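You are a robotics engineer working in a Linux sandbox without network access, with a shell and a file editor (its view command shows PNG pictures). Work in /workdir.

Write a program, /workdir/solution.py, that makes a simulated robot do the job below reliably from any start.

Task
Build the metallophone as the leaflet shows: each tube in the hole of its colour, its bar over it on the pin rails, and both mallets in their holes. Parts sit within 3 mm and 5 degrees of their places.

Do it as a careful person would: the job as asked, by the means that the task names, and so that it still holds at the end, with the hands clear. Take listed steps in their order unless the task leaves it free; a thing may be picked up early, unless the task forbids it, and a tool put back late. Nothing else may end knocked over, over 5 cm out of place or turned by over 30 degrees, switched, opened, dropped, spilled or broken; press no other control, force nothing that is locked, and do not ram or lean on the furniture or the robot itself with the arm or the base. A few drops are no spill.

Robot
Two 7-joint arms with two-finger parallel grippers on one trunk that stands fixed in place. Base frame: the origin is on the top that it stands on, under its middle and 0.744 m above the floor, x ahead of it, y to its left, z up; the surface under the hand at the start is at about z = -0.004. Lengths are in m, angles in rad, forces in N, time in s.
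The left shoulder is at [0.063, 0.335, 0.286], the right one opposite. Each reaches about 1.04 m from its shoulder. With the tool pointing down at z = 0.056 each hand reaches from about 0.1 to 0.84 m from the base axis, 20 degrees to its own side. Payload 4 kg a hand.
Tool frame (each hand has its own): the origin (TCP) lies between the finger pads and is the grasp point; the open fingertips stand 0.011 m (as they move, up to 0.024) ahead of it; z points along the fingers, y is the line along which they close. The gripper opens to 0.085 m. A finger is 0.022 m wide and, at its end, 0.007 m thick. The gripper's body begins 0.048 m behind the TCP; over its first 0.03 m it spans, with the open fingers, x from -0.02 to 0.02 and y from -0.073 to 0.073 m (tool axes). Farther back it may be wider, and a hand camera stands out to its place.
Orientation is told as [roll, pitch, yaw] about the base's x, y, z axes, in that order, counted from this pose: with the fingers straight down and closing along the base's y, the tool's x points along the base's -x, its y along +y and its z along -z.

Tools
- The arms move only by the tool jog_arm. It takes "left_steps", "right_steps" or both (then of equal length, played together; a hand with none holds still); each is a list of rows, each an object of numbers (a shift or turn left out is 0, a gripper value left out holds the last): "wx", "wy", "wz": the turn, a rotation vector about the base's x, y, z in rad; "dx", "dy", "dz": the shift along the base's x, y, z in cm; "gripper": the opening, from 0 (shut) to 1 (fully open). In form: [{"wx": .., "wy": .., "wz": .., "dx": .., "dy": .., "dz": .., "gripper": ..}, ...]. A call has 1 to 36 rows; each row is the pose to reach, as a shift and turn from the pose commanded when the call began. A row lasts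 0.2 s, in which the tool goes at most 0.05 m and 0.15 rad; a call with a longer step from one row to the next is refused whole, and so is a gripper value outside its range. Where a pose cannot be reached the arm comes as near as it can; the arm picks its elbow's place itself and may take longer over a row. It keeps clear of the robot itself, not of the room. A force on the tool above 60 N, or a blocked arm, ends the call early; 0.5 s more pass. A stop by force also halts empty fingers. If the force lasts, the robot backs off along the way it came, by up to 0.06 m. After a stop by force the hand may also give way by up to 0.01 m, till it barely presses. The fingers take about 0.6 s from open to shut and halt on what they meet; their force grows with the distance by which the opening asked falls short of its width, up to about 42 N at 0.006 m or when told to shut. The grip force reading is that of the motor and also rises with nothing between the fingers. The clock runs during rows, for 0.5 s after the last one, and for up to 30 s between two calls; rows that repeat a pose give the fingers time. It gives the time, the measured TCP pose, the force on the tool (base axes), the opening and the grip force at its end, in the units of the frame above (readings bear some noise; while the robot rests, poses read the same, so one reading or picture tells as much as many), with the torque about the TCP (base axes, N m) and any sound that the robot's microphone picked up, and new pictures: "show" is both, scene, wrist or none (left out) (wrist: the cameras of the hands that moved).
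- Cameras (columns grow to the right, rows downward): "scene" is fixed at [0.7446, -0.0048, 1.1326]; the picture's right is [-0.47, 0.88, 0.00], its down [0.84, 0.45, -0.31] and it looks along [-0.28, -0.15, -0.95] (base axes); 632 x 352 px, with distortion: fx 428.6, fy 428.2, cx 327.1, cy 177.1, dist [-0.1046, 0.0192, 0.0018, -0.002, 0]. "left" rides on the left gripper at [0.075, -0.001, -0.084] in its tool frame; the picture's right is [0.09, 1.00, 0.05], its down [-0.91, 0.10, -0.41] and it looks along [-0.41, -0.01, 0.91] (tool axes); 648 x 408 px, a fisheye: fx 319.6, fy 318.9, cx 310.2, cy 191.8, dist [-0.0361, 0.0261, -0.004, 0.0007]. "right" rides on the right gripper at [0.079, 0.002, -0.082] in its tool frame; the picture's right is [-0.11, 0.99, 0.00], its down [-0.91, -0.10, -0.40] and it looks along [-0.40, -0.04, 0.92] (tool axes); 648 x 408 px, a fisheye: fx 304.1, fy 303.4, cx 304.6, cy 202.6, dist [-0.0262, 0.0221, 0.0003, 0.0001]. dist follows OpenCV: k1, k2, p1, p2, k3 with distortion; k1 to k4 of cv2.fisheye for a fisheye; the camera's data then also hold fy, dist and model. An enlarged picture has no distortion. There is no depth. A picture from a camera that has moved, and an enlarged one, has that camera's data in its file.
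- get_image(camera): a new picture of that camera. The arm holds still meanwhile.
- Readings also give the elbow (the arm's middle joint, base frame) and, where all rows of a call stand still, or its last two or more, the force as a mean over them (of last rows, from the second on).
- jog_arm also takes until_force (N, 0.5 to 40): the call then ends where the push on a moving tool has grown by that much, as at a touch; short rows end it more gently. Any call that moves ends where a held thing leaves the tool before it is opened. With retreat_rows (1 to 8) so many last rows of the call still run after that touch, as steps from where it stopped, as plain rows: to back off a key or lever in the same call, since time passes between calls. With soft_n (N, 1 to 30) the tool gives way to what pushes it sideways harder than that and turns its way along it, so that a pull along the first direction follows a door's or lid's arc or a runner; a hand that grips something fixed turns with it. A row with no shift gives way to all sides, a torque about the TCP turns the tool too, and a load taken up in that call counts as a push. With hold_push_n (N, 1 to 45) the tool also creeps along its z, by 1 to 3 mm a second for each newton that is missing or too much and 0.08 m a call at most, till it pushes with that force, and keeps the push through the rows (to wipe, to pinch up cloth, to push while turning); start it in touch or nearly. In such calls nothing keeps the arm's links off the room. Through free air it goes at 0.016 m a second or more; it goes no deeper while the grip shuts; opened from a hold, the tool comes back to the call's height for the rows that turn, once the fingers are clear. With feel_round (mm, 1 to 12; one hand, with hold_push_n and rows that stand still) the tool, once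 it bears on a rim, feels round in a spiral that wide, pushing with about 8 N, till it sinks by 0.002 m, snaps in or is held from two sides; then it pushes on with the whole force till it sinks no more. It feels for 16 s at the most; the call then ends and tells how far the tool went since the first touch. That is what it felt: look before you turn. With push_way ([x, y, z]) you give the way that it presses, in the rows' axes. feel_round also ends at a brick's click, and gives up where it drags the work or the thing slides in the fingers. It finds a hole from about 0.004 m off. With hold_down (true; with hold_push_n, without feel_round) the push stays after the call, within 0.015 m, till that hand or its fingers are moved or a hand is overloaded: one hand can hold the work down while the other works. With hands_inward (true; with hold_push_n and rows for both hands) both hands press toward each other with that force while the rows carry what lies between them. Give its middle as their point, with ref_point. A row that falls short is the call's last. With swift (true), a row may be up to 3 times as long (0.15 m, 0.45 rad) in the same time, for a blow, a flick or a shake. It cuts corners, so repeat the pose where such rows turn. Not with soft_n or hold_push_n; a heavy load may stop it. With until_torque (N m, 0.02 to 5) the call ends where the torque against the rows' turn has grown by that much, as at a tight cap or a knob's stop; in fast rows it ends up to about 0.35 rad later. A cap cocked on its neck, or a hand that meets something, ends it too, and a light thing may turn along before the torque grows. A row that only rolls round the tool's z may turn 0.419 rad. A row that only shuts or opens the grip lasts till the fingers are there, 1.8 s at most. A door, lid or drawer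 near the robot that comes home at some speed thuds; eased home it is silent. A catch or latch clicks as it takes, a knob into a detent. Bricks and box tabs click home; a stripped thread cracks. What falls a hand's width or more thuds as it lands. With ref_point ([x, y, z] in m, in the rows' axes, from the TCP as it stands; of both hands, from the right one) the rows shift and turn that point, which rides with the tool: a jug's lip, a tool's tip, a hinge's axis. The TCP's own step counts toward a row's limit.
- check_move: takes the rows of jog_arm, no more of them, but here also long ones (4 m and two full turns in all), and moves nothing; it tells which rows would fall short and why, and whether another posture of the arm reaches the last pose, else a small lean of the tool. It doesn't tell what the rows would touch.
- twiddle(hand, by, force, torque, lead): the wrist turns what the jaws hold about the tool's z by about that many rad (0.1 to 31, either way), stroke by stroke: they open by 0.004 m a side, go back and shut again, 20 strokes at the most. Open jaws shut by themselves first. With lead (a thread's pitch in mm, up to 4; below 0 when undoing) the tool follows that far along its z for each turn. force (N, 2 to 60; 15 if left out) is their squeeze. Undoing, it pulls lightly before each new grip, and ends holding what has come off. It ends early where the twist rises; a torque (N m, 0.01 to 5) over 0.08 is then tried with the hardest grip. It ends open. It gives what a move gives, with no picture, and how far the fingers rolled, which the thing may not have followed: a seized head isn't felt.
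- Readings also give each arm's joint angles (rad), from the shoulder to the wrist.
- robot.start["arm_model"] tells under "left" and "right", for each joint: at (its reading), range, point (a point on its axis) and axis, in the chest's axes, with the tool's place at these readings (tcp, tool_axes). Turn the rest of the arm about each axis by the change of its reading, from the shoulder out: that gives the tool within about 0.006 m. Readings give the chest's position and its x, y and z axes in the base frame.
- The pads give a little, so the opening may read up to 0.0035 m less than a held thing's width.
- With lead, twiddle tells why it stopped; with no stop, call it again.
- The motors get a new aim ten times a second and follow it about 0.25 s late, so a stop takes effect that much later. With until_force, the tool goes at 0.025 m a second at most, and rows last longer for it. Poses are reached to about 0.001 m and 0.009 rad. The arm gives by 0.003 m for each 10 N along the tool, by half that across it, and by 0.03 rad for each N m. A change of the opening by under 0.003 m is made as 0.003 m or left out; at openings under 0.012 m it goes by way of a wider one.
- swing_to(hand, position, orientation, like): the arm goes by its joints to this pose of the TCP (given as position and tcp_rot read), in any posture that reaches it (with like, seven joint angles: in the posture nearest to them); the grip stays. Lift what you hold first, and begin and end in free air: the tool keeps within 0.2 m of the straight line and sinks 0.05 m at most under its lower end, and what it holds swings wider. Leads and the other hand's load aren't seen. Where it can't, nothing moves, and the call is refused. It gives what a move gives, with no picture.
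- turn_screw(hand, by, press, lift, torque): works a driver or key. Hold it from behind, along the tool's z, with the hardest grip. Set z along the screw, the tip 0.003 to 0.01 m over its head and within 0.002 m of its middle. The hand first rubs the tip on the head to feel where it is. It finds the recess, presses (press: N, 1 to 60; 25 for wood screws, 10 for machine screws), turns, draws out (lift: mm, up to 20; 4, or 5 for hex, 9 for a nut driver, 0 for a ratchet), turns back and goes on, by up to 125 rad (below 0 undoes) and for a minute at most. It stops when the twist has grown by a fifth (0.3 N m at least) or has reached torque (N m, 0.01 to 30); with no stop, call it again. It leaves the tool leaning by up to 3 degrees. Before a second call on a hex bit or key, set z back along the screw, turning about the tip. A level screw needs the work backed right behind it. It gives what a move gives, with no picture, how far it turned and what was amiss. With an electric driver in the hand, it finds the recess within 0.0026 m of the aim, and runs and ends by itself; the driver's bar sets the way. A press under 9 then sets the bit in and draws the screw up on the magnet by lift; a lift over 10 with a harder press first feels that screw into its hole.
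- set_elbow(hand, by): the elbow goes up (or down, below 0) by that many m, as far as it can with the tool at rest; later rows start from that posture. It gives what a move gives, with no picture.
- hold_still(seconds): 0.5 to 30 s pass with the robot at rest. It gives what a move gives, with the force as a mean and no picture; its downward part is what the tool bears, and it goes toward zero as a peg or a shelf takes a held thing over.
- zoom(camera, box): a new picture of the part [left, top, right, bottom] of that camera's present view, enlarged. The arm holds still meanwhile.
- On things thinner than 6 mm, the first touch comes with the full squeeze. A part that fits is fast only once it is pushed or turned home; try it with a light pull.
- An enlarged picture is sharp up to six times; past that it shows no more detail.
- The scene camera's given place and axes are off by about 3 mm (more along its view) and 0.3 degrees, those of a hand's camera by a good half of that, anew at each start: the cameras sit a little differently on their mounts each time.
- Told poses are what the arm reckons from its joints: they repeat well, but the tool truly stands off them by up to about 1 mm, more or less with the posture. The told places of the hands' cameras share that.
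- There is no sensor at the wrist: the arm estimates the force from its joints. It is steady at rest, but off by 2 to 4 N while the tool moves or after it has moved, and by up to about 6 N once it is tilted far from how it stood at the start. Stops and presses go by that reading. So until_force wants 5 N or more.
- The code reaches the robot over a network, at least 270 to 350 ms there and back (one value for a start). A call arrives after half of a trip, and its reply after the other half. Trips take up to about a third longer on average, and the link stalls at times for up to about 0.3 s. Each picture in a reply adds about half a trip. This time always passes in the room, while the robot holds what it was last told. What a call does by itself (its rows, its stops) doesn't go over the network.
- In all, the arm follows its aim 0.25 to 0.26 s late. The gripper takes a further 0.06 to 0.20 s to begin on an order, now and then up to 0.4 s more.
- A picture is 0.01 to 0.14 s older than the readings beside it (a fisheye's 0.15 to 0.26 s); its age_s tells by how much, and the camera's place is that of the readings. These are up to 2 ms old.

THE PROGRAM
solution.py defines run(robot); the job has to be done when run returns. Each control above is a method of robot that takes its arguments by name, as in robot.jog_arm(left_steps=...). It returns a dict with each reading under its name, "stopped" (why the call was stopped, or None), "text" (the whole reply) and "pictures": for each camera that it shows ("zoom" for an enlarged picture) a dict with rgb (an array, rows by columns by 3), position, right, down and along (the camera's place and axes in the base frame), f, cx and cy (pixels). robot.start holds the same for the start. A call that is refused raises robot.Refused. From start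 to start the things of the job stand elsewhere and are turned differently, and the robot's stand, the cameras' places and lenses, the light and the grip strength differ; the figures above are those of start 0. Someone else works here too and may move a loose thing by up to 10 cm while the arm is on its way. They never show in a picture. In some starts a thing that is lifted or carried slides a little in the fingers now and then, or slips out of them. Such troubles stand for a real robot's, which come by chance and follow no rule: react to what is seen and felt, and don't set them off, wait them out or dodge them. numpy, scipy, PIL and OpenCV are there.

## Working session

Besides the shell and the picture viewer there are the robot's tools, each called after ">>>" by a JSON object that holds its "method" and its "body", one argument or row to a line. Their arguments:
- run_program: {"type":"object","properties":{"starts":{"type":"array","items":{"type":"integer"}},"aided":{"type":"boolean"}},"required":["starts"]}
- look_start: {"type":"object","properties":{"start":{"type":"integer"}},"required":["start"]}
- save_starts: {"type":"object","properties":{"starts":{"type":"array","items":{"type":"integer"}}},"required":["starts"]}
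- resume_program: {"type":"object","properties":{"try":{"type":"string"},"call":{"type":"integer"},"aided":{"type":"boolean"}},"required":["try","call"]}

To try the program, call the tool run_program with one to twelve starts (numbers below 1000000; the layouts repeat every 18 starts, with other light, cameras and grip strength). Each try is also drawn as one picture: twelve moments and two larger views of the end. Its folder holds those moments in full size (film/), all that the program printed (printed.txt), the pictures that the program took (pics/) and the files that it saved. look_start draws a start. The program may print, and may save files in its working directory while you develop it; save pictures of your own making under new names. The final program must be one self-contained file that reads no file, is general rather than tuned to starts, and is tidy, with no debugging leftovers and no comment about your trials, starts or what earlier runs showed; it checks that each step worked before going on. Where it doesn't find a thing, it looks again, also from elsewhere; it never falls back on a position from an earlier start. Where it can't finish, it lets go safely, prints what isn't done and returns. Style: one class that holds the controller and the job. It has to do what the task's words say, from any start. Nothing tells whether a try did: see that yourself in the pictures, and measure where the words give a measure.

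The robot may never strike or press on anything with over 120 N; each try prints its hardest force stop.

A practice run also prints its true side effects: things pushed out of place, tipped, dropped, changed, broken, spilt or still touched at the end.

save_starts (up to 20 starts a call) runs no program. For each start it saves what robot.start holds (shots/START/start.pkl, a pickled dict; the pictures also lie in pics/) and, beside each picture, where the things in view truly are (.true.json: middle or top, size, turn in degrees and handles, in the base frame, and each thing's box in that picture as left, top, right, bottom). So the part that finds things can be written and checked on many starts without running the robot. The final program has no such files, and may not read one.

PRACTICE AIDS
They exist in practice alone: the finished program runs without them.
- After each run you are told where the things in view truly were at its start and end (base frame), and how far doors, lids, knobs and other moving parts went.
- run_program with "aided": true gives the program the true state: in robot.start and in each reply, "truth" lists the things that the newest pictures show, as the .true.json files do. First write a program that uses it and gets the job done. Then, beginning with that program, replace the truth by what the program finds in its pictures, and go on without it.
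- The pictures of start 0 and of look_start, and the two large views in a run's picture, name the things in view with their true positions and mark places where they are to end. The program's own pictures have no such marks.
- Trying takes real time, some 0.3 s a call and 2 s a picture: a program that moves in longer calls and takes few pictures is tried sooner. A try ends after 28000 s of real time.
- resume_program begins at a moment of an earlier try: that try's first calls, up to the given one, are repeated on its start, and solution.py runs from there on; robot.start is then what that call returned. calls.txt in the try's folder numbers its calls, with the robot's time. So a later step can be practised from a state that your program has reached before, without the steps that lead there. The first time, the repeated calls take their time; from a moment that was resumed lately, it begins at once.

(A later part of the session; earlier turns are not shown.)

```bash
cd /workdir && wc -l src/*.py && cat src/i_work.py
```

```text
    64 src/a_head.py
   167 src/b_geometry.py
   213 src/c_shapes.py
   186 src/d_vision.py
   186 src/e_search.py
   293 src/f_arms.py
   331 src/g_survey.py
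   145 src/h_plan.py
   335 src/i_work.py
     4 src/z_tail.py
  1924 total
    # ------------------------------------------------------------ measuring from close by

    def measure_loose(self, view, part):
        """Correct the pose of a part that the hand stands over."""
        others, pose = self.bodies(part), part.pose
        _, pose = best_of([view], part.shape, pose, slides(0.005, 0.001), others, 0.0007)
        if not part.round:
            lengthwise = np.outer(spread(0.1, 0.001), np.r_[pose[:3, 0], 0, 0, 0])
            _, pose = best_of([view], part.shape, pose, lengthwise, others, 0.0007, 0.002)
        freedom = ASKEW / 2 if part.disturbed else LEVEL + np.diag([0, 0, 0, 0.03, 0.03, 0]) * (part.kind == "mallet")
        poses = [explore([view], part.shape, guess, freedom, others, 0.6)[1] for guess in (part.pose, pose)]
        score, pose = max(((self.evidence([view], part, pose) - norm(gap(part.pose, pose)[0]), pose) for pose in poses),
                          key=first_item)
        self.note('pick', score, gap(part.pose, pose)); self.show(view, 'pick')#DEV
        self.confirm(part, score > 0.35, "it is no longer where it was seen")
        part.pose = letter_upright([view], part, pose)

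    def measure_lean(self):
        """Find how the held mallet leans between the fingers, which only the end of its shaft tells.

        The hand holds that end before several backgrounds: it alone keeps its place by the tool.
        Where the mallet's head hides it from the hand's camera, the fixed camera looks.
        """
        hand, part, views = self.held.hand, self.held.part, []
        start, pose = self.aim[hand], inv(self.held.grip)
        camera = self.held.camera = hand if pose[2, 2] < -0.9 else "scene"
        tip, span = carry(start @ pose, part.shape.tips[0]), np.vstack([part.skin, circle(0.05, part.shape.tips[0])])
        ray = unit(tip - self.camera_now(camera).pose[:3, 3])
        for background in carry(self.frame.pose, BACKGROUNDS * self.size):
            back = (self.frame.pose[2, 3] + 0.05 - background[2]) / ray[2]
            self.travel(hand, self.within_reach(hand, nudge(start, background + ray * back - tip), 0.005))
            self.check_grip()
            view = self.look(camera, carry(self.tool(hand) @ pose, span))
            view.pose = inv(self.tool(hand)) @ view.pose
            views.append(view)
        pose = lean_in(views, part.shape, pose, 0.015 * (camera == hand))
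        self.note('leaned', 0, gap(inv(self.held.grip), pose)); part.pose = pose; [self.show(v, 'lean') for v in views]#DEV
        self.held.grip = inv(pose)

    def measure_held(self, view):
        """The tool's pose on the held part, which may have slid in the fingers. A mallet's tip keeps its line."""
        part, others = self.held.part, self.bodies(self.held.part, built=[True])
        tool = view.told @ inv(self.cameras[view.camera].mount)
        expected = tool @ inv(self.held.grip)
        freedom = in_axes(expected, ABOUT_TIP) if part.kind == "mallet" else in_axes(tool, self.held.play)
        score, pose = explore([view], part.shape, expected, freedom, others)
        self.note('held', score, [c @ tool[:3, :3] for c in gap(expected, pose)]); part.pose = pose; self.show(view, 'held')#DEV
        self.held.tries += 2 * (score < 0.35)
        require(score > 0.35, "it does not show clearly in the fingers")
        part.pose = pose
        return inv(pose) @ tool

    def measure_frame(self, views):
        """Correct the pose of the frame with its rails. Gives whether the pictures show it about where it was."""
        rails = [part for part in self.parts if part.seated and part.kind == "rail"]
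        shape, others = self.assembly(rails), self.bodies(self.frame, *rails)
        pose = fit(views, shape, self.level_frame(), STEADY, others, 0.003)
        score, pose = explore(views, shape, pose, STEADY, others, 0.68)
        self.note('frame', score, gap(self.frame.pose, pose))#DEV
        if score > 0.4:
            self.shift_frame(pose)
        return score > 0.4

    def look_at_work(self, camera, part, seat):
        """An enlarged picture of the part and of the frame round its seat."""
        if self.held:
            part.pose = self.tool(self.held.hand) @ inv(self.held.grip)
        around = carry(self.frame.pose, circle(0.06, (*seat[:2, 3], 0)))
        return self.look(camera, np.vstack([carry(part.pose, part.skin), around]))

    def judge(self, views, part, least=CLEAR):
        """Measure a part on the frame, and note whether it sits in its place with at least so much evidence."""
        pose = part.pose = fit(views, part.shape, part.pose, ASKEW, self.bodies(part), 0.003)
        part.score, bearings = self.evidence(views, part, pose), part.shape.tips + UP * part.shape.entry * part.round
        seat = min(self.free_seats(part), key=lambda seat: norm(gap(seat, pose)[0]))
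        off = min((carry(pose, bearings) - carry(seat, bearings)[::way] for way in (1, -1)), key=norm)
        part.seat = inv(self.frame.pose) @ seat
        print('   judge %s off %.1f %.2f z %.1f tilt %.3f' % (part.name, norm(off[:, :2], axis=1).max() * 1000, part.score, off[:, 2].max() * 1000, np.arccos(pose[2, 2])))#DEV
        part.seated = bool(part.score > least and norm(off[:, :2], axis=1).max() < 0.003
                           and abs(off[:, 2]).max() < 0.004 and pose[2, 2] > np.cos(0.06))
        return part.seated

    def inspect(self, parts):
        """Look closely whether the parts sit in their places, and find out how those lie that don't."""
        views = self.close_ups(parts)
        if not self.measure_frame(views):
            self.look_around()
        for part in parts:
            if not self.judge(views, part):
                self.keep('inspect ' + part.name, views)#DEV
                part.disturbed, part.last_seen = True, part.pose[:3, 3]
                _, part.pose = self.settle(views, part, part.pose)
                self.show(views[-1], 'inspect')#DEV
                if not self.judge(views, part, FAINT) and part.score < SURE:
                    part.pose = None

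    # ------------------------------------------------------------ handling a part

    def check_grip(self):
        hand, part = self.held.hand, self.held.part
        if self.opening(hand) < self.held.opening / 2:
            part.last_seen, part.pose, self.held = self.tool(hand)[:3, 3], None, None
            part.searches = 0
            raise Mishap("it slipped out of the fingers")

    def approach(self, way, rise, opening=None):
        """Bring the hand to that far over a grasp or a release. One that it can't get to is not chosen again."""
        self.park(other_than(way.hand))
        arrived = self.travel(way.hand, nudge(way.tool, UP * rise), opening, [way.tool])
        if self.held:
            self.check_grip()
        if not arrived:
            self.unreached.append((way.hand, way.tool))
            if not self.held:
                self.park(way.hand)
            raise Mishap("the arm could not get there")

    def lift(self):
        """Draw the held part straight up till it is clear of holes, pins and its neighbours. Leave one that sticks."""
        hand, part = self.held.hand, self.held.part
        start, idle, rises = self.aim[hand], self.readings[hand + "_force"][2], np.arange(0.02, 0.14, 0.005)
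        part.pose = start @ inv(self.held.grip)
        skin = carry(part.pose, part.skin) + rises[:, None, None] * UP
        room = clearance(skin, 0, self.bodies(part) + self.furniture, 0.008).min(1)
        top = nudge(start, UP * rises[np.argmax(room > room.max() - 0.001)])
        for _ in range(3):
            arrived = self.move(hand, [top], step=0.01, until_force=TOUCH / 2)
            self.check_grip()
            if self.readings[hand + "_force"][2] < min(idle, 0) - 5:
                self.move(hand, [start], until_force=TOUCH)
                self.let_go()
                raise Mishap("it is stuck")
            if arrived:
                break

    def pick(self, grasp):
        hand, part, grip = grasp.hand, grasp.part, inv(grasp.part.pose) @ grasp.tool
        self.approach(grasp, HOVER, grasp.opening)
        self.measure_loose(self.look(hand, carry(part.pose, part.skin * 1.3)), part)
        tool = part.pose @ grip
        shift, turn = gap(grasp.tool, tool)
        require(norm(shift) < 0.008 and norm(turn) < 0.15, "it lies otherwise than was thought")
        self.move(hand, [nudge(tool, UP * HOVER / 2), tool], until_force=TOUCH)
        arrived = norm(gap(tool, self.tool(hand))[0]) < 0.003
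        if arrived:
            self.set_fingers(hand, 0)
        self.note('closed', (self.opening(hand) - grasp.width) * 1000, gap(tool, self.tool(hand)))#DEV
        if not arrived or abs(self.opening(hand) - grasp.width) > 0.005:
            self.set_fingers(hand, grasp.opening)
            self.move(hand, [nudge(tool, UP * HOVER)])
            self.unreached.append((hand, tool))
            self.confirm(part, False, "the fingers did not close on it")
        self.held = Record(hand=hand, part=part, grip=grip_on(part, tool), width=grasp.width, spots=grasp.spots,
                           play=IN_HAND + np.diag([0, 0, 0, 0.2 * abs(tool[2, 1]), 0, 0]),
                           opening=self.opening(hand), camera=hand, tries=0)
        self.lift()

    def line_up(self, seat, lead):
        """By sight, bring the held part's tips just over their hole or pins, plus a sideways lead."""
        def misses(tool):
            return carry(tool @ inv(self.held.grip), part.shape.tips) - carry(ready, part.shape.tips)

        hand, part = self.held.hand, self.held.part
        for turn in range(4):
            view = self.look_at_work(hand, part, seat)
            self.held.grip = self.measure_held(view)
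            if not self.measure_frame([view if self.held.camera == hand else self.look_at_work("scene", part, seat)]):
                self.move(hand, [self.within_reach(hand, nudge(self.aim[hand], UP * 0.08))])
                self.follow_frame([self.look(hand), self.look("scene")])
                raise Mishap("the frame is no longer where it was seen")
            ready = nudge(self.frame.pose @ seat, UP * (part.shape.entry + 0.003) + lead)
            wanted = ready @ self.held.grip
            if turn and (abs(misses(self.tool(hand))) < [0.0007, 0.0007, 0.002]).all():
                return
            require(norm(gap(self.tool(hand), wanted)[1]) < 0.1, "it has turned in the fingers")
            for gain in (1, 0.6, 0.6, 0.6, 0.6, 0.6, 0.6):
                aim = nudge(self.aim[hand], *(gain * change for change in gap(self.tool(hand), wanted)))
                self.move(hand, [aim], step=0.004, rest=1, until_force=TOUCH)
                self.check_grip()
                print('   miss', (misses(self.tool(hand)) * 1000).round(1).tolist())#DEV
                if norm(misses(self.tool(hand))[:, :2], axis=1).max() < 0.0005:
                    break

    def lower(self, seat, drop):
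        """Lower the lined-up part to drop over its seat, in stages so short that it can't slide far in the fingers."""
        def binds(depth, wiggle=0.0):
            pose = nudge(aim, -UP * depth) @ inv(self.held.grip)
            twist = wiggle / max(norm(part.shape.tips[0, :2]), 0.01)
            poses = [nudge(pose, wiggle * way, UP * twist * way[0]) for way in circle(1, corners=6) if wiggle] * 2
            arrived = self.move(hand, [one @ self.held.grip for one in (*poses, pose)],
                                step=0.004 if depth < whole else 0.002, until_force=TOUCH)
            self.check_grip()
            lag, push = self.tool(hand)[2, 3] - top[2, 3] + depth, self.readings[hand + "_force"][2] - idle
            print('   sink %.1f%s lag %.1f force %.1f' % (depth * 1000, ' wiggle' * bool(wiggle), lag * 1000, self.readings[hand + "_force"][2] - idle))#DEV
            return not arrived or push + max(lag / GIVE, 2) > 8

        hand, part = self.held.hand, self.held.part
        aim, top, idle = self.aim[hand], self.tool(hand), self.readings[hand + "_force"][2]
        goal = self.frame.pose @ seat
        whole = gap(goal @ self.held.grip, top)[0][2] - drop
        first = min(whole, 0.011)
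        missed = binds(first - 0.004)
        stuck = missed or binds(first)
        grip = self.measure_held(self.look_at_work(hand, part, seat))
        tips = carry(part.pose, part.shape.tips) - carry(goal, part.shape.tips) - UP * part.shape.entry
        print('   entered', (tips * 1000).round(1).tolist())#DEV
        if missed or -tips[:, 2].max() < min(whole - 0.005, 0.0035) or norm(tips[:, :2], axis=1).max() > 0.005:
            self.held.grip = grip
            raise Mishap("it did not go in")
        for depth in np.linspace(first, whole, 1 + int(np.ceil((whole - first) / 0.015)))[not stuck:]:
            if binds(depth) and (depth < whole or drop > 0.002) and binds(depth, 0.001) and binds(depth, 0.002):
                break

    def let_go(self):
        hand, self.held = self.held.hand, None
        self.set_fingers(hand, self.opening(hand) + 0.006)
        self.move(hand, [nudge(self.aim[hand], UP * 0.03)], step=0.015, rest=1)

    def bring_over_seat(self):
        """Choose how the held part is to be seated, and take it there."""
        release = cheapest(self.releases(self.held))
        require(release, "it cannot be seated as it is held")
        self.approach(release, self.held.part.shape.entry + 0.015)
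        return release

    def deliver(self):
        """One try at seating the held part. Later tries aim a little to one side or another."""
        hand, part = self.held.hand, self.held.part
        self.held.tries += 1
        release = self.bring_over_seat()
        if part.kind == "mallet":
            self.measure_lean()
            release = self.bring_over_seat()
        seat = inv(self.frame.pose) @ release.tool @ inv(self.held.grip)
        try:
            self.line_up(seat, release.tool[:3, :2] @ LEADS[(self.held.tries - 1) % len(LEADS)] * [1, 1, 0])
            sag = max(gap(self.frame.pose @ seat @ self.held.grip, release.tool)[0][2] + 0.001, 0)
            self.lower(seat, min(release.drop + sag * (release.drop > 0), part.shape.drop))
        except Mishap:
            if self.held:
                self.lift()
            raise
        self.let_go()
        part.pose = self.frame.pose @ seat
        views = [self.look_at_work(hand, part, seat)]
        self.show(views[0], 'seated')#DEV
        if not (self.measure_frame(views) and self.judge(views, part)):
            self.inspect([part])
        require(part.seated, "it does not sit in its place")

    def put_down(self):
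        """Set the held part down at one of the spots meant for it. Should that fail, any free spot will do."""
        hand, part = self.held.hand, self.held.part
        try:
            release = cheapest(self.releases(self.held, self.held.spots))
            require(release, "there is no place to set it down")
            self.approach(release, HOVER)
        except Mishap:
            if self.held:
                self.held.spots = self.held.spots + self.free_spots(part, part.rests[-1])[:40]
            raise
        self.move(hand, [nudge(release.tool, UP * release.drop)], step=0.003, until_force=TOUCH / 2)
        part.pose, part.disturbed = release.tool @ inv(self.held.grip), True
        self.let_go()

    def abandon(self):
        """If a hand still holds a part, lower it gently till it rests on something, and let go."""
        if self.held:
            hand, self.held.part.pose = self.held.hand, None
            self.move(hand, [nudge(self.aim[hand], -UP * 0.5)], step=0.005, until_force=TOUCH / 2)
            self.let_go()

    def fetch(self, part):
        """Take the part so that it can be seated. If no such grasp is to be had, take it to lay it out better."""
        if part.pose is None:
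            part.searches += 1
            self.look_around()
            require(part.pose is not None, "it is nowhere to be seen")
        if part.disturbed:
            self.examine(part)
        if not part.seated:
            grasp = self.choose_grasp(part)
            print(part.name, grasp and grasp.hand, self.readings['clock'], len(self.robot.log), grasp and (len(grasp.spots), round(float(grasp.width),3), round(float(grasp.tool[2,2]),2)))#DEV
            if not grasp or grasp.spots: self.keep('relay ' + part.name, [])#DEV
            if not grasp:
                part.last_seen, part.pose = part.pose[:3, 3], None
                raise Mishap("neither hand can take it")
            self.pick(grasp)

    # ------------------------------------------------------------ the job

    def install(self, part):
        """Work on one part till it sits in its place or the tries are used up. The hands end empty."""
        self.unreached = []
        for steps_left in reversed(range(30)):
            try:
                if not self.held:
                    if part.seated or steps_left < 5 or part.pose is None and part.searches >= 5:
                        break
                    self.fetch(part)
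                elif self.held.spots:
                    self.put_down()
                elif self.held.tries >= (16 if part.kind == "mallet" else 6) or steps_left < 4:
                    self.held.spots = self.stopovers(part, part.rests[0]) or self.free_spots(part, part.rests[0])
                else:
                    self.deliver()
            except (Mishap, self.robot.Refused) as mishap:
                print(f"{part.name}: {mishap}")
                print('  !! mishap at', len(self.robot.log))#DEV
        self.abandon()

    def take_step(self, parts):
        """Seat the parts of one of the leaflet's steps, of two like ones the handier first. Gives whether all sit."""
        for _ in range(3):
            for part in sorted(parts, key=self.effort) if len(parts[0].seats) > 1 else parts:
                self.install(part)
            if any(part.seated for part in parts):
                self.inspect([part for part in parts if part.seated])
            if all(part.seated for part in parts):
                return True
        return False

    def build(self):
        try:
            require(self.survey() or self.survey(), "the frame was not found")
            queue = iter(self.parts)
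            for count in PARTS_A_STEP:
                require(self.take_step(list(islice(queue, count))), "a step of the leaflet could not be finished")
            print("The metallophone is built.")
        except (Mishap, self.robot.Refused) as mishap:
            self.abandon()
            missing = ", ".join(part.name for part in self.parts if not part.seated)
            print(f"Not done: {mishap}. Not in place: {missing if self.parts else 'all parts'}.")
        for hand in HANDS:
            self.park(hand)
```

```bash
cd /workdir && cat src/h_plan.py
```

```text
    # ------------------------------------------------------------ planning

    def strain(self, hand, tool, rise):
        """How awkward a pose, and the one that far above it, are for the arm; infinite beyond its limits."""
        spare = np.array([[(posture.stretch - STRETCH[0]) / 0.04, (STRETCH[1] - posture.stretch) / 0.02,
                           (2.9 - abs(posture.twist)) / 0.7, (2.0 - posture.bend) / 0.15, (posture.bend - 0.3) / 0.3]
                          for posture in (self.posture(hand, tool), self.posture(hand, nudge(tool, UP * rise)))]).min(0)
        if spare.min() < 0 or any(hand == other and np.allclose(tool, pose, atol=0.12) and
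                                  norm(gap(tool, pose)[0]) < 0.02 for other, pose in self.unreached):
            return np.inf
        lean = np.arccos(min(-tool[2, 2], 1))
        return max(lean, 3 * lean - 1.6) + ((1 - spare).clip(0) ** 2).sum()

    def crowding(self, grasp, part, bodies):
        """How tight the way straight down to a grasp is; infinite where the hand or the arm would touch."""
        column = [nudge(grasp.tool, UP * rise) for rise in np.arange(0, 0.125, 0.012)]
        free = min(hand_room(column, grasp.opening, bodies + self.furniture + [self.arms[grasp.hand].neighbour]).min(),
                   self.arm_room(grasp.hand, [grasp.tool, nudge(grasp.tool, UP * 0.25)], part).min() / 2)
        return np.inf if free < 0.0025 else 0.7 * max(1 - free / 0.014, 0) ** 2

    def grasps(self, part):
        """Costs and ways to take the part as it lies; if need be less deep, off centre or less open."""
        options = []
        for hold, hand in product(part.shape.holds, HANDS):
            beside = [([one], part.pose) for one in part.shape.solids[hold.beside]]
            for deepest, roll in approaches(part, hold):
                cost = self.strain(hand, deepest, HOVER) + 2 * roll + 14 * abs(hold.at[0]) + 0.2 * hold.spare
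                cost += 0.02 * abs(self.posture(hand, deepest).twist - self.twist(hand))
                for aside, shy in CONCESSIONS if cost < np.inf else ():
                    tool = deepest @ place((aside, 0, -shy))
                    if not beside or hand_room([tool], hold.width, beside)[0] > 0.0005:
                        loss = 120 * shy + 300 * abs(aside) + slightness(part, tool, hold.width)
                        options += [(cost + loss + risk,
                                     Record(hand=hand, part=part, tool=tool, grip=grip_on(part, tool), width=hold.width,
                                            opening=min(hold.width + play, FULL_OPENING)))
                                    for play, risk in ((0.01 + 0.008 * roll, 0), (0.005, 2))]
        return options

    def free_seats(self, part):
        """The part's seats that no other part has taken."""
        taken = [other.pose[:3, 3] for other in self.parts if other.seated and other is not part]
        seats = [self.frame.pose @ seat for seat in part.seats]
        return [seat for seat in seats if all(norm(seat[:3, 3] - at) > 0.008 for at in taken)]

    def release_poses(self, grasp, spots):
        """Tool poses that put a grasped part at one of some spots, or else in a seat, and if they turn it round."""
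        goals = np.array(spots or self.free_seats(grasp.part))
        tools = goals[:, None] @ turns_about_z(24 if grasp.part.round else 2) @ grasp.grip
        upright = tools[..., 2, 2] < -np.cos(STEEPEST_LEAN)
        return list(zip(tools[upright], np.nonzero(upright)[1] > 0))

    def releases(self, grasp, spots=()):
        """Ways to let go of a grasped part at one of some spots, or else in a seat, cheapest first."""
        def surcharge(release):
            heights = np.arange(0, (0.004 if spots else part.shape.drop) + 0.0005, 0.001)
            under = self.bodies(part, built=[True]) + self.ground
            clear = hand_room([nudge(release.tool, UP * height) for height in heights], release.opening, under) > 0.001
            if not clear[-1]:
                return np.inf
            release.drop = heights[len(clear) - np.argmin(np.r_[clear[::-1], False])]
            return 40 * release.drop + self.crowding(release, part, self.bodies(part, built=[False]))

        hand, part, options, eye = grasp.hand, grasp.part, [], self.camera_now("scene").pose[:3, 3]
        for tool, turned in self.release_poses(grasp, spots):
            cost = self.strain(hand, tool, part.shape.entry + 0.015) + (1.5 if part.letter and turned else 0)
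            cost += 0.03 * abs(self.posture(hand, tool).twist - self.twist(hand)) if self.held else 0
            cost += 2 * max(tool[:3, 2] @ unit((tool[:3, 3] - eye) * [1, 1, 0]), 0) * (part.kind == "mallet")
            options.append((cost, Record(hand=hand, tool=tool, opening=min(grasp.width + 0.006, FULL_OPENING))))
        return cheapest_first(options, surcharge)

    def plans(self, part, spots=(), patience=None):
        """Grasps that serve to take the part and to put it at one of some spots, or else in a seat, cheapest first.

        A fallen tube is never seated at once, for the fingers would hold it too loosely.
        With patience, only so many of the easiest grasps are looked into.
        """
        def surcharge(grasp):
            on_table, on_rack = (hand_room([grasp.tool], grasp.opening, low)[0] < 0.0008
                                 for low in (self.ground[:1], self.ground))
            cost = np.inf if on_table else 4 * on_rack + self.crowding(grasp, part, self.bodies(part))
            if cost < np.inf:
                more, grasp.release = next(self.releases(grasp, spots), (np.inf, None))
                cost += more
            return cost

        options = self.grasps(part) if spots or part.kind != "tube" or part.pose[2, 2] > 0.9 else []
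        options = (option for option in sorted(options, key=first_item) if self.release_poses(option[1], spots))
        return cheapest_first(list(islice(options, patience)), surcharge)

    def effort(self, part):
        return np.inf if part.seated or part.pose is None else next((cost for cost, _ in self.plans(part)), np.inf)

    def free_spots(self, part, rest):
        """Poses, well apart, in which the part could rest on the table among the other things, the roomiest first.

        What rolls is kept far from the table's front edge.
        """
        front = -0.13 if part.round else -0.27
        places = carry(self.frame.pose, lattice(spread(0.5, 0.03), np.arange(front, 0.28, 0.03), [0]))
        places[:, 2] = self.table + 0.005
        places = places[clearance(places, 0, [self.work_area]) < 0]
        yaws = [0] if part.round and rest[2, 2] > 0.9 else bearing(self.frame.pose[:3, 0]) + np.arange(8) * np.pi / 4
        poses = [place((*at[:2], self.table), UP * yaw) @ rest for at, yaw in product(places, yaws)]
        floors = np.array([carry(pose, part.skin) for pose in poses]) * [1, 1, 0] + UP * (self.table + 0.005)
        obstacles, spots = self.bodies(part) + self.furniture + self.ground[1:], []
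        room = clearance(np.hstack([floors, floors + UP * 0.09]), 0, obstacles, 0.08).min(1)
        room *= clearance(floors, 0, [self.work_area], 0.08).max(1) < 0.04
        for apart, index in product((0.08, 0.04), np.argsort(-room)[:(room > 0.015).sum()]):
            if len(spots) < 60 and all(norm(gap(poses[index], spot), axis=1) @ [1, 0.05] > apart for spot in spots):
                spots.append(poses[index])
        return spots

    def stopovers(self, part, rest, onward=()):
        """Free spots on the table from which the part could go on to one of the onward spots, or else to a seat.

        A rail may also be let go on one of its lower edges, from where it tips upright.
        """
        here, spots = part.pose, []
        for spot in self.free_spots(part, rest):
            part.pose, nearby = spot, sum(norm(gap(spot, other)[0]) < 0.15 for other in spots)
            if nearby < (20 if part.kind == "rail" else 3) and cheapest(self.plans(part, onward, patience=200)):
                spots.append(spot)
        part.pose = here
        rolls = (-0.4, 0.4) if part.kind == "rail" else ()
        return spots + [spot @ place(UP * 0.0024, (roll, 0, 0)) for spot in spots for roll in rolls]

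    def first_with_routes(self, plans):
        """The cheapest of some plans for which there is a way to the part, and on from there."""
        for _, grasp in islice(plans, 60):
            hand, over, twist = grasp.hand, nudge(grasp.tool, UP * HOVER), self.posture(grasp.hand, grasp.tool).twist
            goal = nudge(grasp.release.tool, UP * (grasp.part.shape.entry + 0.015))
            if (self.route(hand, self.aim[hand], self.twist(hand), over, grasp.opening)
                    and self.route(hand, over, twist, goal, grasp.width, grasp.part, grasp.grip)):
                return grasp
        return None

    def choose_grasp(self, part):
        """A grasp that seats the part, else one that lays it out for that, else one that moves it into the open."""
        grasp, spots = self.first_with_routes(self.plans(part)), []
        for rest in (part.rests[0], part.rests[-1]):
            if not grasp:
                spots = self.stopovers(part, rest, spots)
                grasp = self.first_with_routes(self.plans(part, spots))
        return grasp and Record(**vars(grasp), spots=spots)
```

```bash
cd /workdir && cat src/g_survey.py
```

```text
    # ------------------------------------------------------------ finding the things

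    @staticmethod
    def ring_colours(views, shape, pose):
        colours = np.hstack([colours_at(view, shape, pose).reshape(8, -1, 3) for view in views])
        return np.ma.median(np.ma.masked_invalid(colours), 1).filled(0)

    def frame_in(self, view):
        """Search one picture for the frame. Gives the score, pose and size of the best match."""
        best = (-1, None, None)
        for size in (0.94, 0.98, 1.02, 1.06):
            shape = frame_shape(size)
            rings = Record(**{**vars(shape), "drawn": []})
            rows = search([view], rings, (place((0.45, 0, 0)), 0.35, 0.5), [FRAME_HEIGHT * size - 0.005],
                          yaws=np.arange(0, np.pi, 0.04), count=2)
            for (_, row), holes_off, flip in product(rows, range(-2, 3), (0, np.pi)):
                pose = row @ place((holes_off * HOLE_PITCH * size, 0, 0), (0, 0, flip))
                score, pose = best_of([view], shape, pose, slides(0.003, 0.0015, 0.02, 0.01), slack=0.002)
                seen = self.ring_colours([view], shape, pose)
                score = (score + np.mean([likeness(*pair) for pair in zip(seen, COLOURS.values())])) / 2
                if score > best[0]:
                    best = (score, pose, size)
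        return best

    def find_frame(self):
        """Look for the frame with a hand's camera: where the fixed camera suggests, then elsewhere."""
        suggested = self.frame_in(self.overview())[1][:3, 3]
        for spot in (suggested, *lattice([0.45], [-0.15, 0.15, -0.4, 0.4], [FRAME_HEIGHT])):
            hand = self.hands_near(spot)[0]
            self.look_down_on(hand, spot, np.clip(self.twist(hand), -2.3, 2.3))
            score, pose, size = self.frame_in(self.look(hand))
            print('frame',hand,score,pose[:3,3],size)#DEV
            if score > 0.42:
                self.size, self.frame = size, Record(shape=frame_shape(size), pose=pose)
                return True
        return False

    def shift_frame(self, pose):
        for part in self.parts:
            if part.seated:
                part.pose = pose @ inv(self.frame.pose) @ part.pose
        self.frame.pose = pose

    def level_frame(self):
        """The frame's pose without the small errors of height and tilt that the last picture left in it."""
        pose = self.frame.pose
        return place((*pose[:2, 3], self.table + FRAME_HEIGHT * self.size), UP * bearing(pose[:3, 0]))

    def assembly(self, parts):
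        """The frame, the rim of its top face and some of the parts that sit on it, as one shape."""
        shape = self.frame.shape
        seated = [solid(carry(part.seat, one.points)) for part in parts for one in part.shape.drawn]
        return make_shape(1, shape.drawn + seated, shape.marks + [shape.drawn[0].points[4:]])

    def follow_frame(self, views):
        """Find the frame, with what sits on it, after it may have been moved."""
        whole = self.assembly([part for part in self.parts if part.seated and part.kind != "mallet"])
        guesses = [old := self.level_frame()]
        for rise in (0, 0.015):
            (_, pose), = search(views, whole, (old, 0.14, 0.14), [old[2, 3] + rise], yaws=spread(0.7, 0.02), count=1)
            guesses.append(best_of(views, whole, nudge(pose, -UP * rise), slides(0.012, 0.002, 0.02, 0.01),
                                   slack=0.002, spacing=0.008)[1])
        poses = [fit(views, whole, guess, LEVEL, reach=0.003, spacing=0.003) for guess in guesses]
        score, pose = max(((agreement(views, whole, [pose])[0], pose) for pose in poses), key=first_item)
        self.note('!! follow', score, gap(old, pose))#DEV
        if score > 0.3:
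            self.shift_frame(pose)

    def hands_near(self, spot):
        return sorted(HANDS, key=lambda hand: norm(self.arms[hand].shoulder - spot))

    def fly_over(self, closely=False):
        """Pictures of the whole table from both hands and the fixed camera, and enlarged ones of the frame."""
        wide, close = [], []
        middle = self.frame.pose[:3, 3]
        ends = carry(self.frame.pose, np.array([[0.33, 0, -0.08], [-0.33, 0, -0.08]]))
        corners = carry(self.frame.pose, self.frame.shape.drawn[0].points)
        for hand in self.hands_near(middle):
            end, way = ends[np.argmax(ends[:, 1] * self.arms[hand].shoulder[1])], np.sign(self.twist(hand))
            for target, twist, lean in ((end, 2.3, 0), (middle, 2.3, 0.4), (middle, 0.8, -0.3), (end, -0.6, 0),
                                        (middle, -0.8, 0), (middle, -2.3, 0)):
                self.look_down_on(hand, target, way * twist, lean=lean)
                wide.append(self.look(hand))
                if closely:
                    close.append(self.look(hand, corners))
        wide.append(self.overview())
        return wide, close + [self.look("scene", corners)] if closely else []

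    def calibrate(self, views):
        """Work out the frame's pose and size, and how the cameras truly sit, from views of the frame."""
        shape, rough = self.frame.shape, self.frame.pose
        spots = lattice(HOLES_X, [-0.05, 0.05], [0]) * self.size
        sightings = []
        for view in map(self.corrected, views):
            _, pose = best_of([view], shape, rough, slides(0.014, 0.002, 0.01, 0.01, 0.012), slack=0.002, spacing=0.008)
            pose = fit([view], shape, pose, np.diag([0.005] * 3 + [0.004, 0.004, 0.02]), reach=0.0025)
            print(view.camera,agreement([view], shape, [pose]),pose[:3,3]-rough[:3,3])#DEV
            if agreement([view], shape, [pose])[0] > 0.4:
                shown = in_sight(view, carry(pose, spots))
                sightings.append((view, spots[shown], carry(inv(view.pose) @ pose, spots[shown])))
            view.fields.clear()

        def unpacked(unknowns):
            errors = {name: place(*(six.reshape(2, 3) * MOUNT_ERRORS[name in HANDS]))
                      for name, six in zip(self.cameras, unknowns[5:].reshape(-1, 6))}
            return nudge(rough, unknowns[:3] / 1000, UP * unknowns[3] / 1000), 1 + unknowns[4] / 1000, errors

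        def misses(unknowns):
            pose, growth, errors = unpacked(unknowns)
            out = [unknowns[5:]]
            for view, points, seen in sightings:
                expected = carry(inv(view.told @ errors[view.camera]) @ pose, points * growth)
                out.append((unit(expected) * norm(seen, axis=1)[:, None] - seen).ravel() / 0.0008)
            return np.concatenate(out)

        pose, growth, errors = unpacked(least_squares(misses, np.zeros(5 + 6 * len(self.cameras)), loss="soft_l1").x)
        self.size *= growth
        self.frame = Record(shape=frame_shape(self.size), pose=pose)
        self.table = pose[2, 3] - FRAME_HEIGHT * self.size
        for name, camera in self.cameras.items():
            camera.error = errors[name]
        return all(sum(view.camera == hand for view, _, _ in sightings) >= 3 for hand in HANDS)

    def balance_colours(self, views):
        """Take each camera's colour cast from the rings on the frame."""
        for name, camera in self.cameras.items():
            own = [self.corrected(view) for view in views if view.camera == name]
            seen = self.ring_colours(own, self.frame.shape, self.frame.pose)
            if seen.any(1).all():
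                camera.balance *= np.mean(list(COLOURS.values()), 0) / seen.mean(0)
        for view in views:
            self.corrected(view)

    def find_leaflet(self, views):
        """The leaflet is the tallest thing to keep clear of. Any straight edge behind the frame may be its foot."""
        edge = make_shape(1, [], [rectangle(0.2, 0.0005)], level=0.002)
        behind = (self.frame.pose @ place((0, 0.22, 0)), 0.7, 0.2)
        edges = search(views, edge, behind, [self.table], yaws=spread(0.6, 0.02), others=self.bodies(), count=16)
        along, tried = lattice(spread(0.12, 0.006), spread(0.004, 0.004), [0]), []
        for (_, foot), size in product(edges, 1 + spread(0.12, 0.02)):
            changes = np.pad(along @ foot[:3, :3].T, ((0, 0), (0, 3)))
            tried.append((*best_of(views, leaflet_shape(size), foot, changes, slack=0.003, spacing=0.03), size))
        best = 0.3
        for _, pose, size in sorted(tried, key=lambda one: -one[0])[:6]:
            shape = leaflet_shape(size)
            pose = fit(views, shape, pose, LEVEL, reach=0.006, spacing=0.01)
            score = agreement(views, shape, [pose], self.bodies(self.leaflet), 0.001, 0.01)[0]
            if score > best:
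                best, self.leaflet = score, Record(shape=shape, pose=pose)
        if self.leaflet: print('leaflet',best,self.leaflet.shape.level/.13,(inv(self.frame.pose)@self.leaflet.pose)[:3,3],gap(self.frame.pose,self.leaflet.pose)[1])#DEV

    def evidence(self, views, part, pose):
        """How well the pictures show the part at a pose, by its edges and its colour (0 to 1)."""
        others, alike, weight = self.bodies(part), 0.0, 1.0
        rivals = COLOURS.values() if part.colour in COLOURS.values() else [part.colour]
        for view in views:
            colours = colours_at(view, part.shape, pose, others)
            colours = colours[np.isfinite(colours[:, 0])]
            if len(colours):
                trust = len(colours) * sharpness(view, pose)
                own, *each = (likeness(np.median(colours, 0), colour) for colour in (part.colour, *rivals))
                alike, weight = alike + trust * own * own / max(each), weight + trust
        edges = completeness(views, part.shape, pose, 2 if part.round else 0, others)
        self.dbg=(round(edges,2),round(alike/weight,2))#DEV
        return np.cbrt(edges ** 2 * alike / weight)

    def sightings(self, views, part, rest, area, floors=(0,), count=4):
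        """Poses, well apart, at which the part may rest in an area, on the table or so high over it.

        Of a fallen mallet only the head is searched for; its shaft is left pointing up.
        """
        shape, attitude, kept = part.shape, nudge(rest, -rest[:3, 3]), []
        if part.kind == "mallet" and rest[2, 2] < 0.9:
            shape, attitude = shape.head, place(turn=(np.pi, 0, 0))
        upright, radius = abs(attitude[2, 2]) > 0.9, norm(carry(attitude, part.skin)[:, :2], axis=1).max()
        yaws = [0] if part.round and upright else np.arange(0, np.pi * (2 - upright), 0.005 / radius)
        for _, pose in search(views, shape, area, np.add(floors, self.table + rest[2, 3]), part.colour,
                              attitude, yaws, self.bodies(part), 3 * count):
            if all(norm(gap(pose, other)[0][:2]) > 0.015 for other in kept) and self.plausibility(part, pose) > 0.02:
                kept.append(pose)
        return kept[:count]

    def plausibility(self, part, pose):
        """From 1 down to 0 as the part would sink into the table or another thing, save into the frame's holes."""
        core = np.vstack([part.core, part.shape.solids[0].points])
        core, radii = carry(pose, core), -clearance(core, 0, [(part.shape.solids, np.eye(4))])
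        frame, *others = [(solids[:1], at) for solids, at in self.bodies(part)] + self.ground[:1]
        holes = carry(self.frame.pose, np.mean(self.frame.shape.marks, 1))
        outside = norm(core[:, None, :2] - holes[:, :2], axis=2).min(1) > 0.013 * self.size
        depth = min(*clearance(core, radii, others), *clearance(core, radii, [frame])[outside], 0)
        return 1 / (1 + (depth / 0.004) ** 6)

    def find_parts(self, views):
        """Share out what the pictures show among the laid-out parts, so that no two claim the same thing."""
        found, spots, claims = [], [], {}
        for row, part in enumerate(self.parts):
            for pose in self.sightings(views, part, part.laid_out, (self.frame.pose, 0.65, 0.35)):
                pose = fit(views, part.shape, pose, LEVEL, self.bodies(), 0.003, 0.002)
                found.append((self.evidence(views, part, pose), row, letter_upright(views, part, pose)))
        for score, row, pose in sorted(found, key=lambda one: -one[0]):
            core = carry(pose, self.parts[row].skin * 0.6)
            if score > FAINT and clearance(core, 0, self.bodies()).min() > 0:
                same = [spot for spot, body in enumerate(spots) if clearance(core, 0, [body]).min() < 0]
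                claims.setdefault((row, same[0] if same else len(spots)), (score, pose))
                spots += [] if same else [(self.parts[row].shape.solids, pose)]
        scores = np.zeros((len(self.parts), len(spots)))
        for cell, (score, _) in claims.items():
            scores[cell] = score
        self.scores=scores#DEV
        for cell in zip(*linear_sum_assignment(-scores ** 3)):
            if cell in claims:
                self.parts[cell[0]].score, self.parts[cell[0]].pose = claims[cell]
        print('   found', [round(float(p.score),2) for p in self.parts])#DEV

    def settle(self, views, part, guess):
        """The evidence and the pose of a part that lies anyhow, about as guessed or pointing another way."""
        def detail(view):
            return sharpness(view, guess) * len(outline(view, part.shape, guess, others, 0.01)[0])

        middle, others = carry(guess, part.skin).mean(0), self.bodies(part)
        sharpest, guesses, found = sorted(views, key=detail, reverse=True), [guess], []
        if part.kind == "mallet" and guess[2, 2] < 0.7:
            guesses.append(follow_shaft(sharpest[:8], part.shape, guess[:3, 3], others))
        elif abs(guess[2, 2]) < 0.7:
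            guesses.append(place(middle, UP * np.pi) @ place(-middle) @ guess)
        for pose in guesses:
            _, pose = explore(sharpest[:5], part.shape, pose, in_axes(pose, part.unrest), others)
            sunk = self.table - carry(pose, part.shape.solids[0].points)[:, 2].min()
            if sunk > 0.002:
                pose = fit(sharpest[:5], part.shape, nudge(pose, UP * sunk), LEVEL, others)
            found.append((self.evidence(views, part, pose) * self.plausibility(part, pose), pose))
        score, pose = max(found, key=first_item)
        return score, letter_upright(views, part, pose)

    def relocate(self, views, part):
        """Search the pictures for a part that fell or was moved: first near its last place, at later tries all over."""
        frame, near = self.level_frame(), part.last_seen is not None and part.searches < 3
        table = (place((*part.last_seen[:2], 0)), 0.35, 0.35) if near else (frame, 0.8, 0.5)
        levels = ((table, [0]), ((frame, 0.2, 0.1), FRAME_HEIGHT * self.size + np.arange(0, 0.04, 0.008)),
                  (table, [0.006, 0.012, 0.018, 0.025]))
        rounds = [(part.laid_out, table)] * (part.kind in ("bar", "mallet"))
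        rounds += [(rest, *level) for level in levels for rest in part.rests]
        best = (FAINT, part.pose)
        for guesses in chain((self.sightings(views, part, *where) for where in rounds), [self.free_seats(part)]):
            for guess in guesses:
                score, pose = self.settle(views, part, guess)
                doubts = sum(norm(pose[:3, 3] - spot) < 0.008 for spot in part.doubted)
                print('   maybe %.2f' % score, [float(x) for x in self.dbg], doubts, pose[:3, 3].round(3), pose[2, 2].round(2))#DEV
                best = max(best, (score * 0.8 ** doubts, pose), key=first_item)
            if best[0] > CLEAR:
                break
        part.score, part.pose = best
        print('   found', part.name, round(part.score, 2), None if part.pose is None else (part.pose[:3, 3], part.pose[2, :3]))#DEV

    def look_around(self):
        """Look the whole table over again, and find what has been moved or is lost."""
        views, _ = self.fly_over()
        for middle in lattice([-0.5, 0, 0.5], [-0.17, 0.1, 0.37], [-FRAME_HEIGHT]):
            views.append(self.look("scene", carry(self.frame.pose, rectangle(0.25, 0.135, middle))))
        self.keep('around', views)#DEV
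        self.follow_frame(views)
        for part in sorted((part for part in self.parts if not part.seated), key=lambda part: part.pose is None):
            if part.pose is not None:
                if self.evidence(views, part, part.pose) > 0.85 * part.score:
                    continue
                part.last_seen = part.pose[:3, 3]
                score, pose = self.settle(views, part, part.pose)
                self.note('moved? ' + part.name, score, gap(part.pose, pose))#DEV
                if score > SURE:
                    part.score, part.pose, part.disturbed = score, pose, True
                    continue
            part.disturbed = True
            self.relocate(views, part)

    def close_ups(self, parts):
        """Enlarged pictures of some parts from three sides."""
        spots = np.vstack([carry(part.pose, part.skin) for part in parts])
        middle, views = spots.mean(0), []
        hand = self.hands_near(middle)[0]
        for twist in np.array([2.0, 0.0, -2.0]) * np.sign(self.twist(hand)):
            self.look_down_on(hand, middle, twist)
            views.append(self.look(hand, np.vstack([spots, circle(0.08, middle)])))
        return views

    def examine(self, part):
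        """Make sure from close by what a disturbed part is and how it lies; it may even have fallen into its seat."""
        views = self.close_ups([part])
        self.keep('examine ' + part.name, views); old = part.pose#DEV
        score, part.pose = self.settle(views, part, part.pose)
        self.note('examine', score, gap(old, part.pose)); self.show(views[-1], 'examine')#DEV
        self.confirm(part, score > SURE, "what was taken for it is something else")
        self.judge(views, part, SURE)

    @staticmethod
    def confirm(part, condition, trouble):
        """Unless the condition holds, the part is not as it was thought to be, and has to be looked for."""
        if not condition:
            part.last_seen, part.pose = part.pose[:3, 3], None
            part.doubted.append(part.last_seen)
            raise Mishap(trouble)

    def furnish(self):
        """The table, the racks under the bars, the block that holds the mallets, and the area that the kit takes up."""
        found = [part for part in self.parts if part.pose is not None]
        bars = [part.pose for part in found if part.kind == "bar"]
        heads = [part.pose[:2, 3] for part in found if part.kind == "mallet"]
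        rack = [block(0.07, 0.04, 0, RACK_FLOOR)]
        rack += [block(0.025, 0.04, 0, RACK_HEIGHT, (x, 0)) for x in (-0.046, 0.046)]
        self.ground = [([block(2, 2, -0.1, 0)], place(UP * self.table))]
        self.ground += [(rack, nudge(pose, UP * (self.table - pose[2, 3]))) for pose in bars]
        if heads:
            stand = place((*np.mean(heads, 0), self.table), UP * bearing(heads[-1] - heads[0]))
            self.furniture.append(([block(0.06, 0.031, 0, 0.042 * self.size)], stand))
        corners = np.vstack([carry(pose, solids[0].points) for solids, pose in self.bodies(self.leaflet)]) * [1, 1, 0]
        self.work_area = [solid(np.vstack([corners - UP, corners + UP]))], np.eye(4)

    def survey(self):
        """Find the frame, calibrate the cameras on it and find all other things. Gives whether that worked."""
        if not self.find_frame():
            return False
        wide, close = self.fly_over(closely=True)
        if not all(self.calibrate(close) for _ in range(2)):
            return False
        del close
        self.balance_colours(wide)
        self.find_leaflet(wide)
        self.parts = make_parts(self.size)
        self.find_parts(wide)
        self.furnish()
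        return True
```

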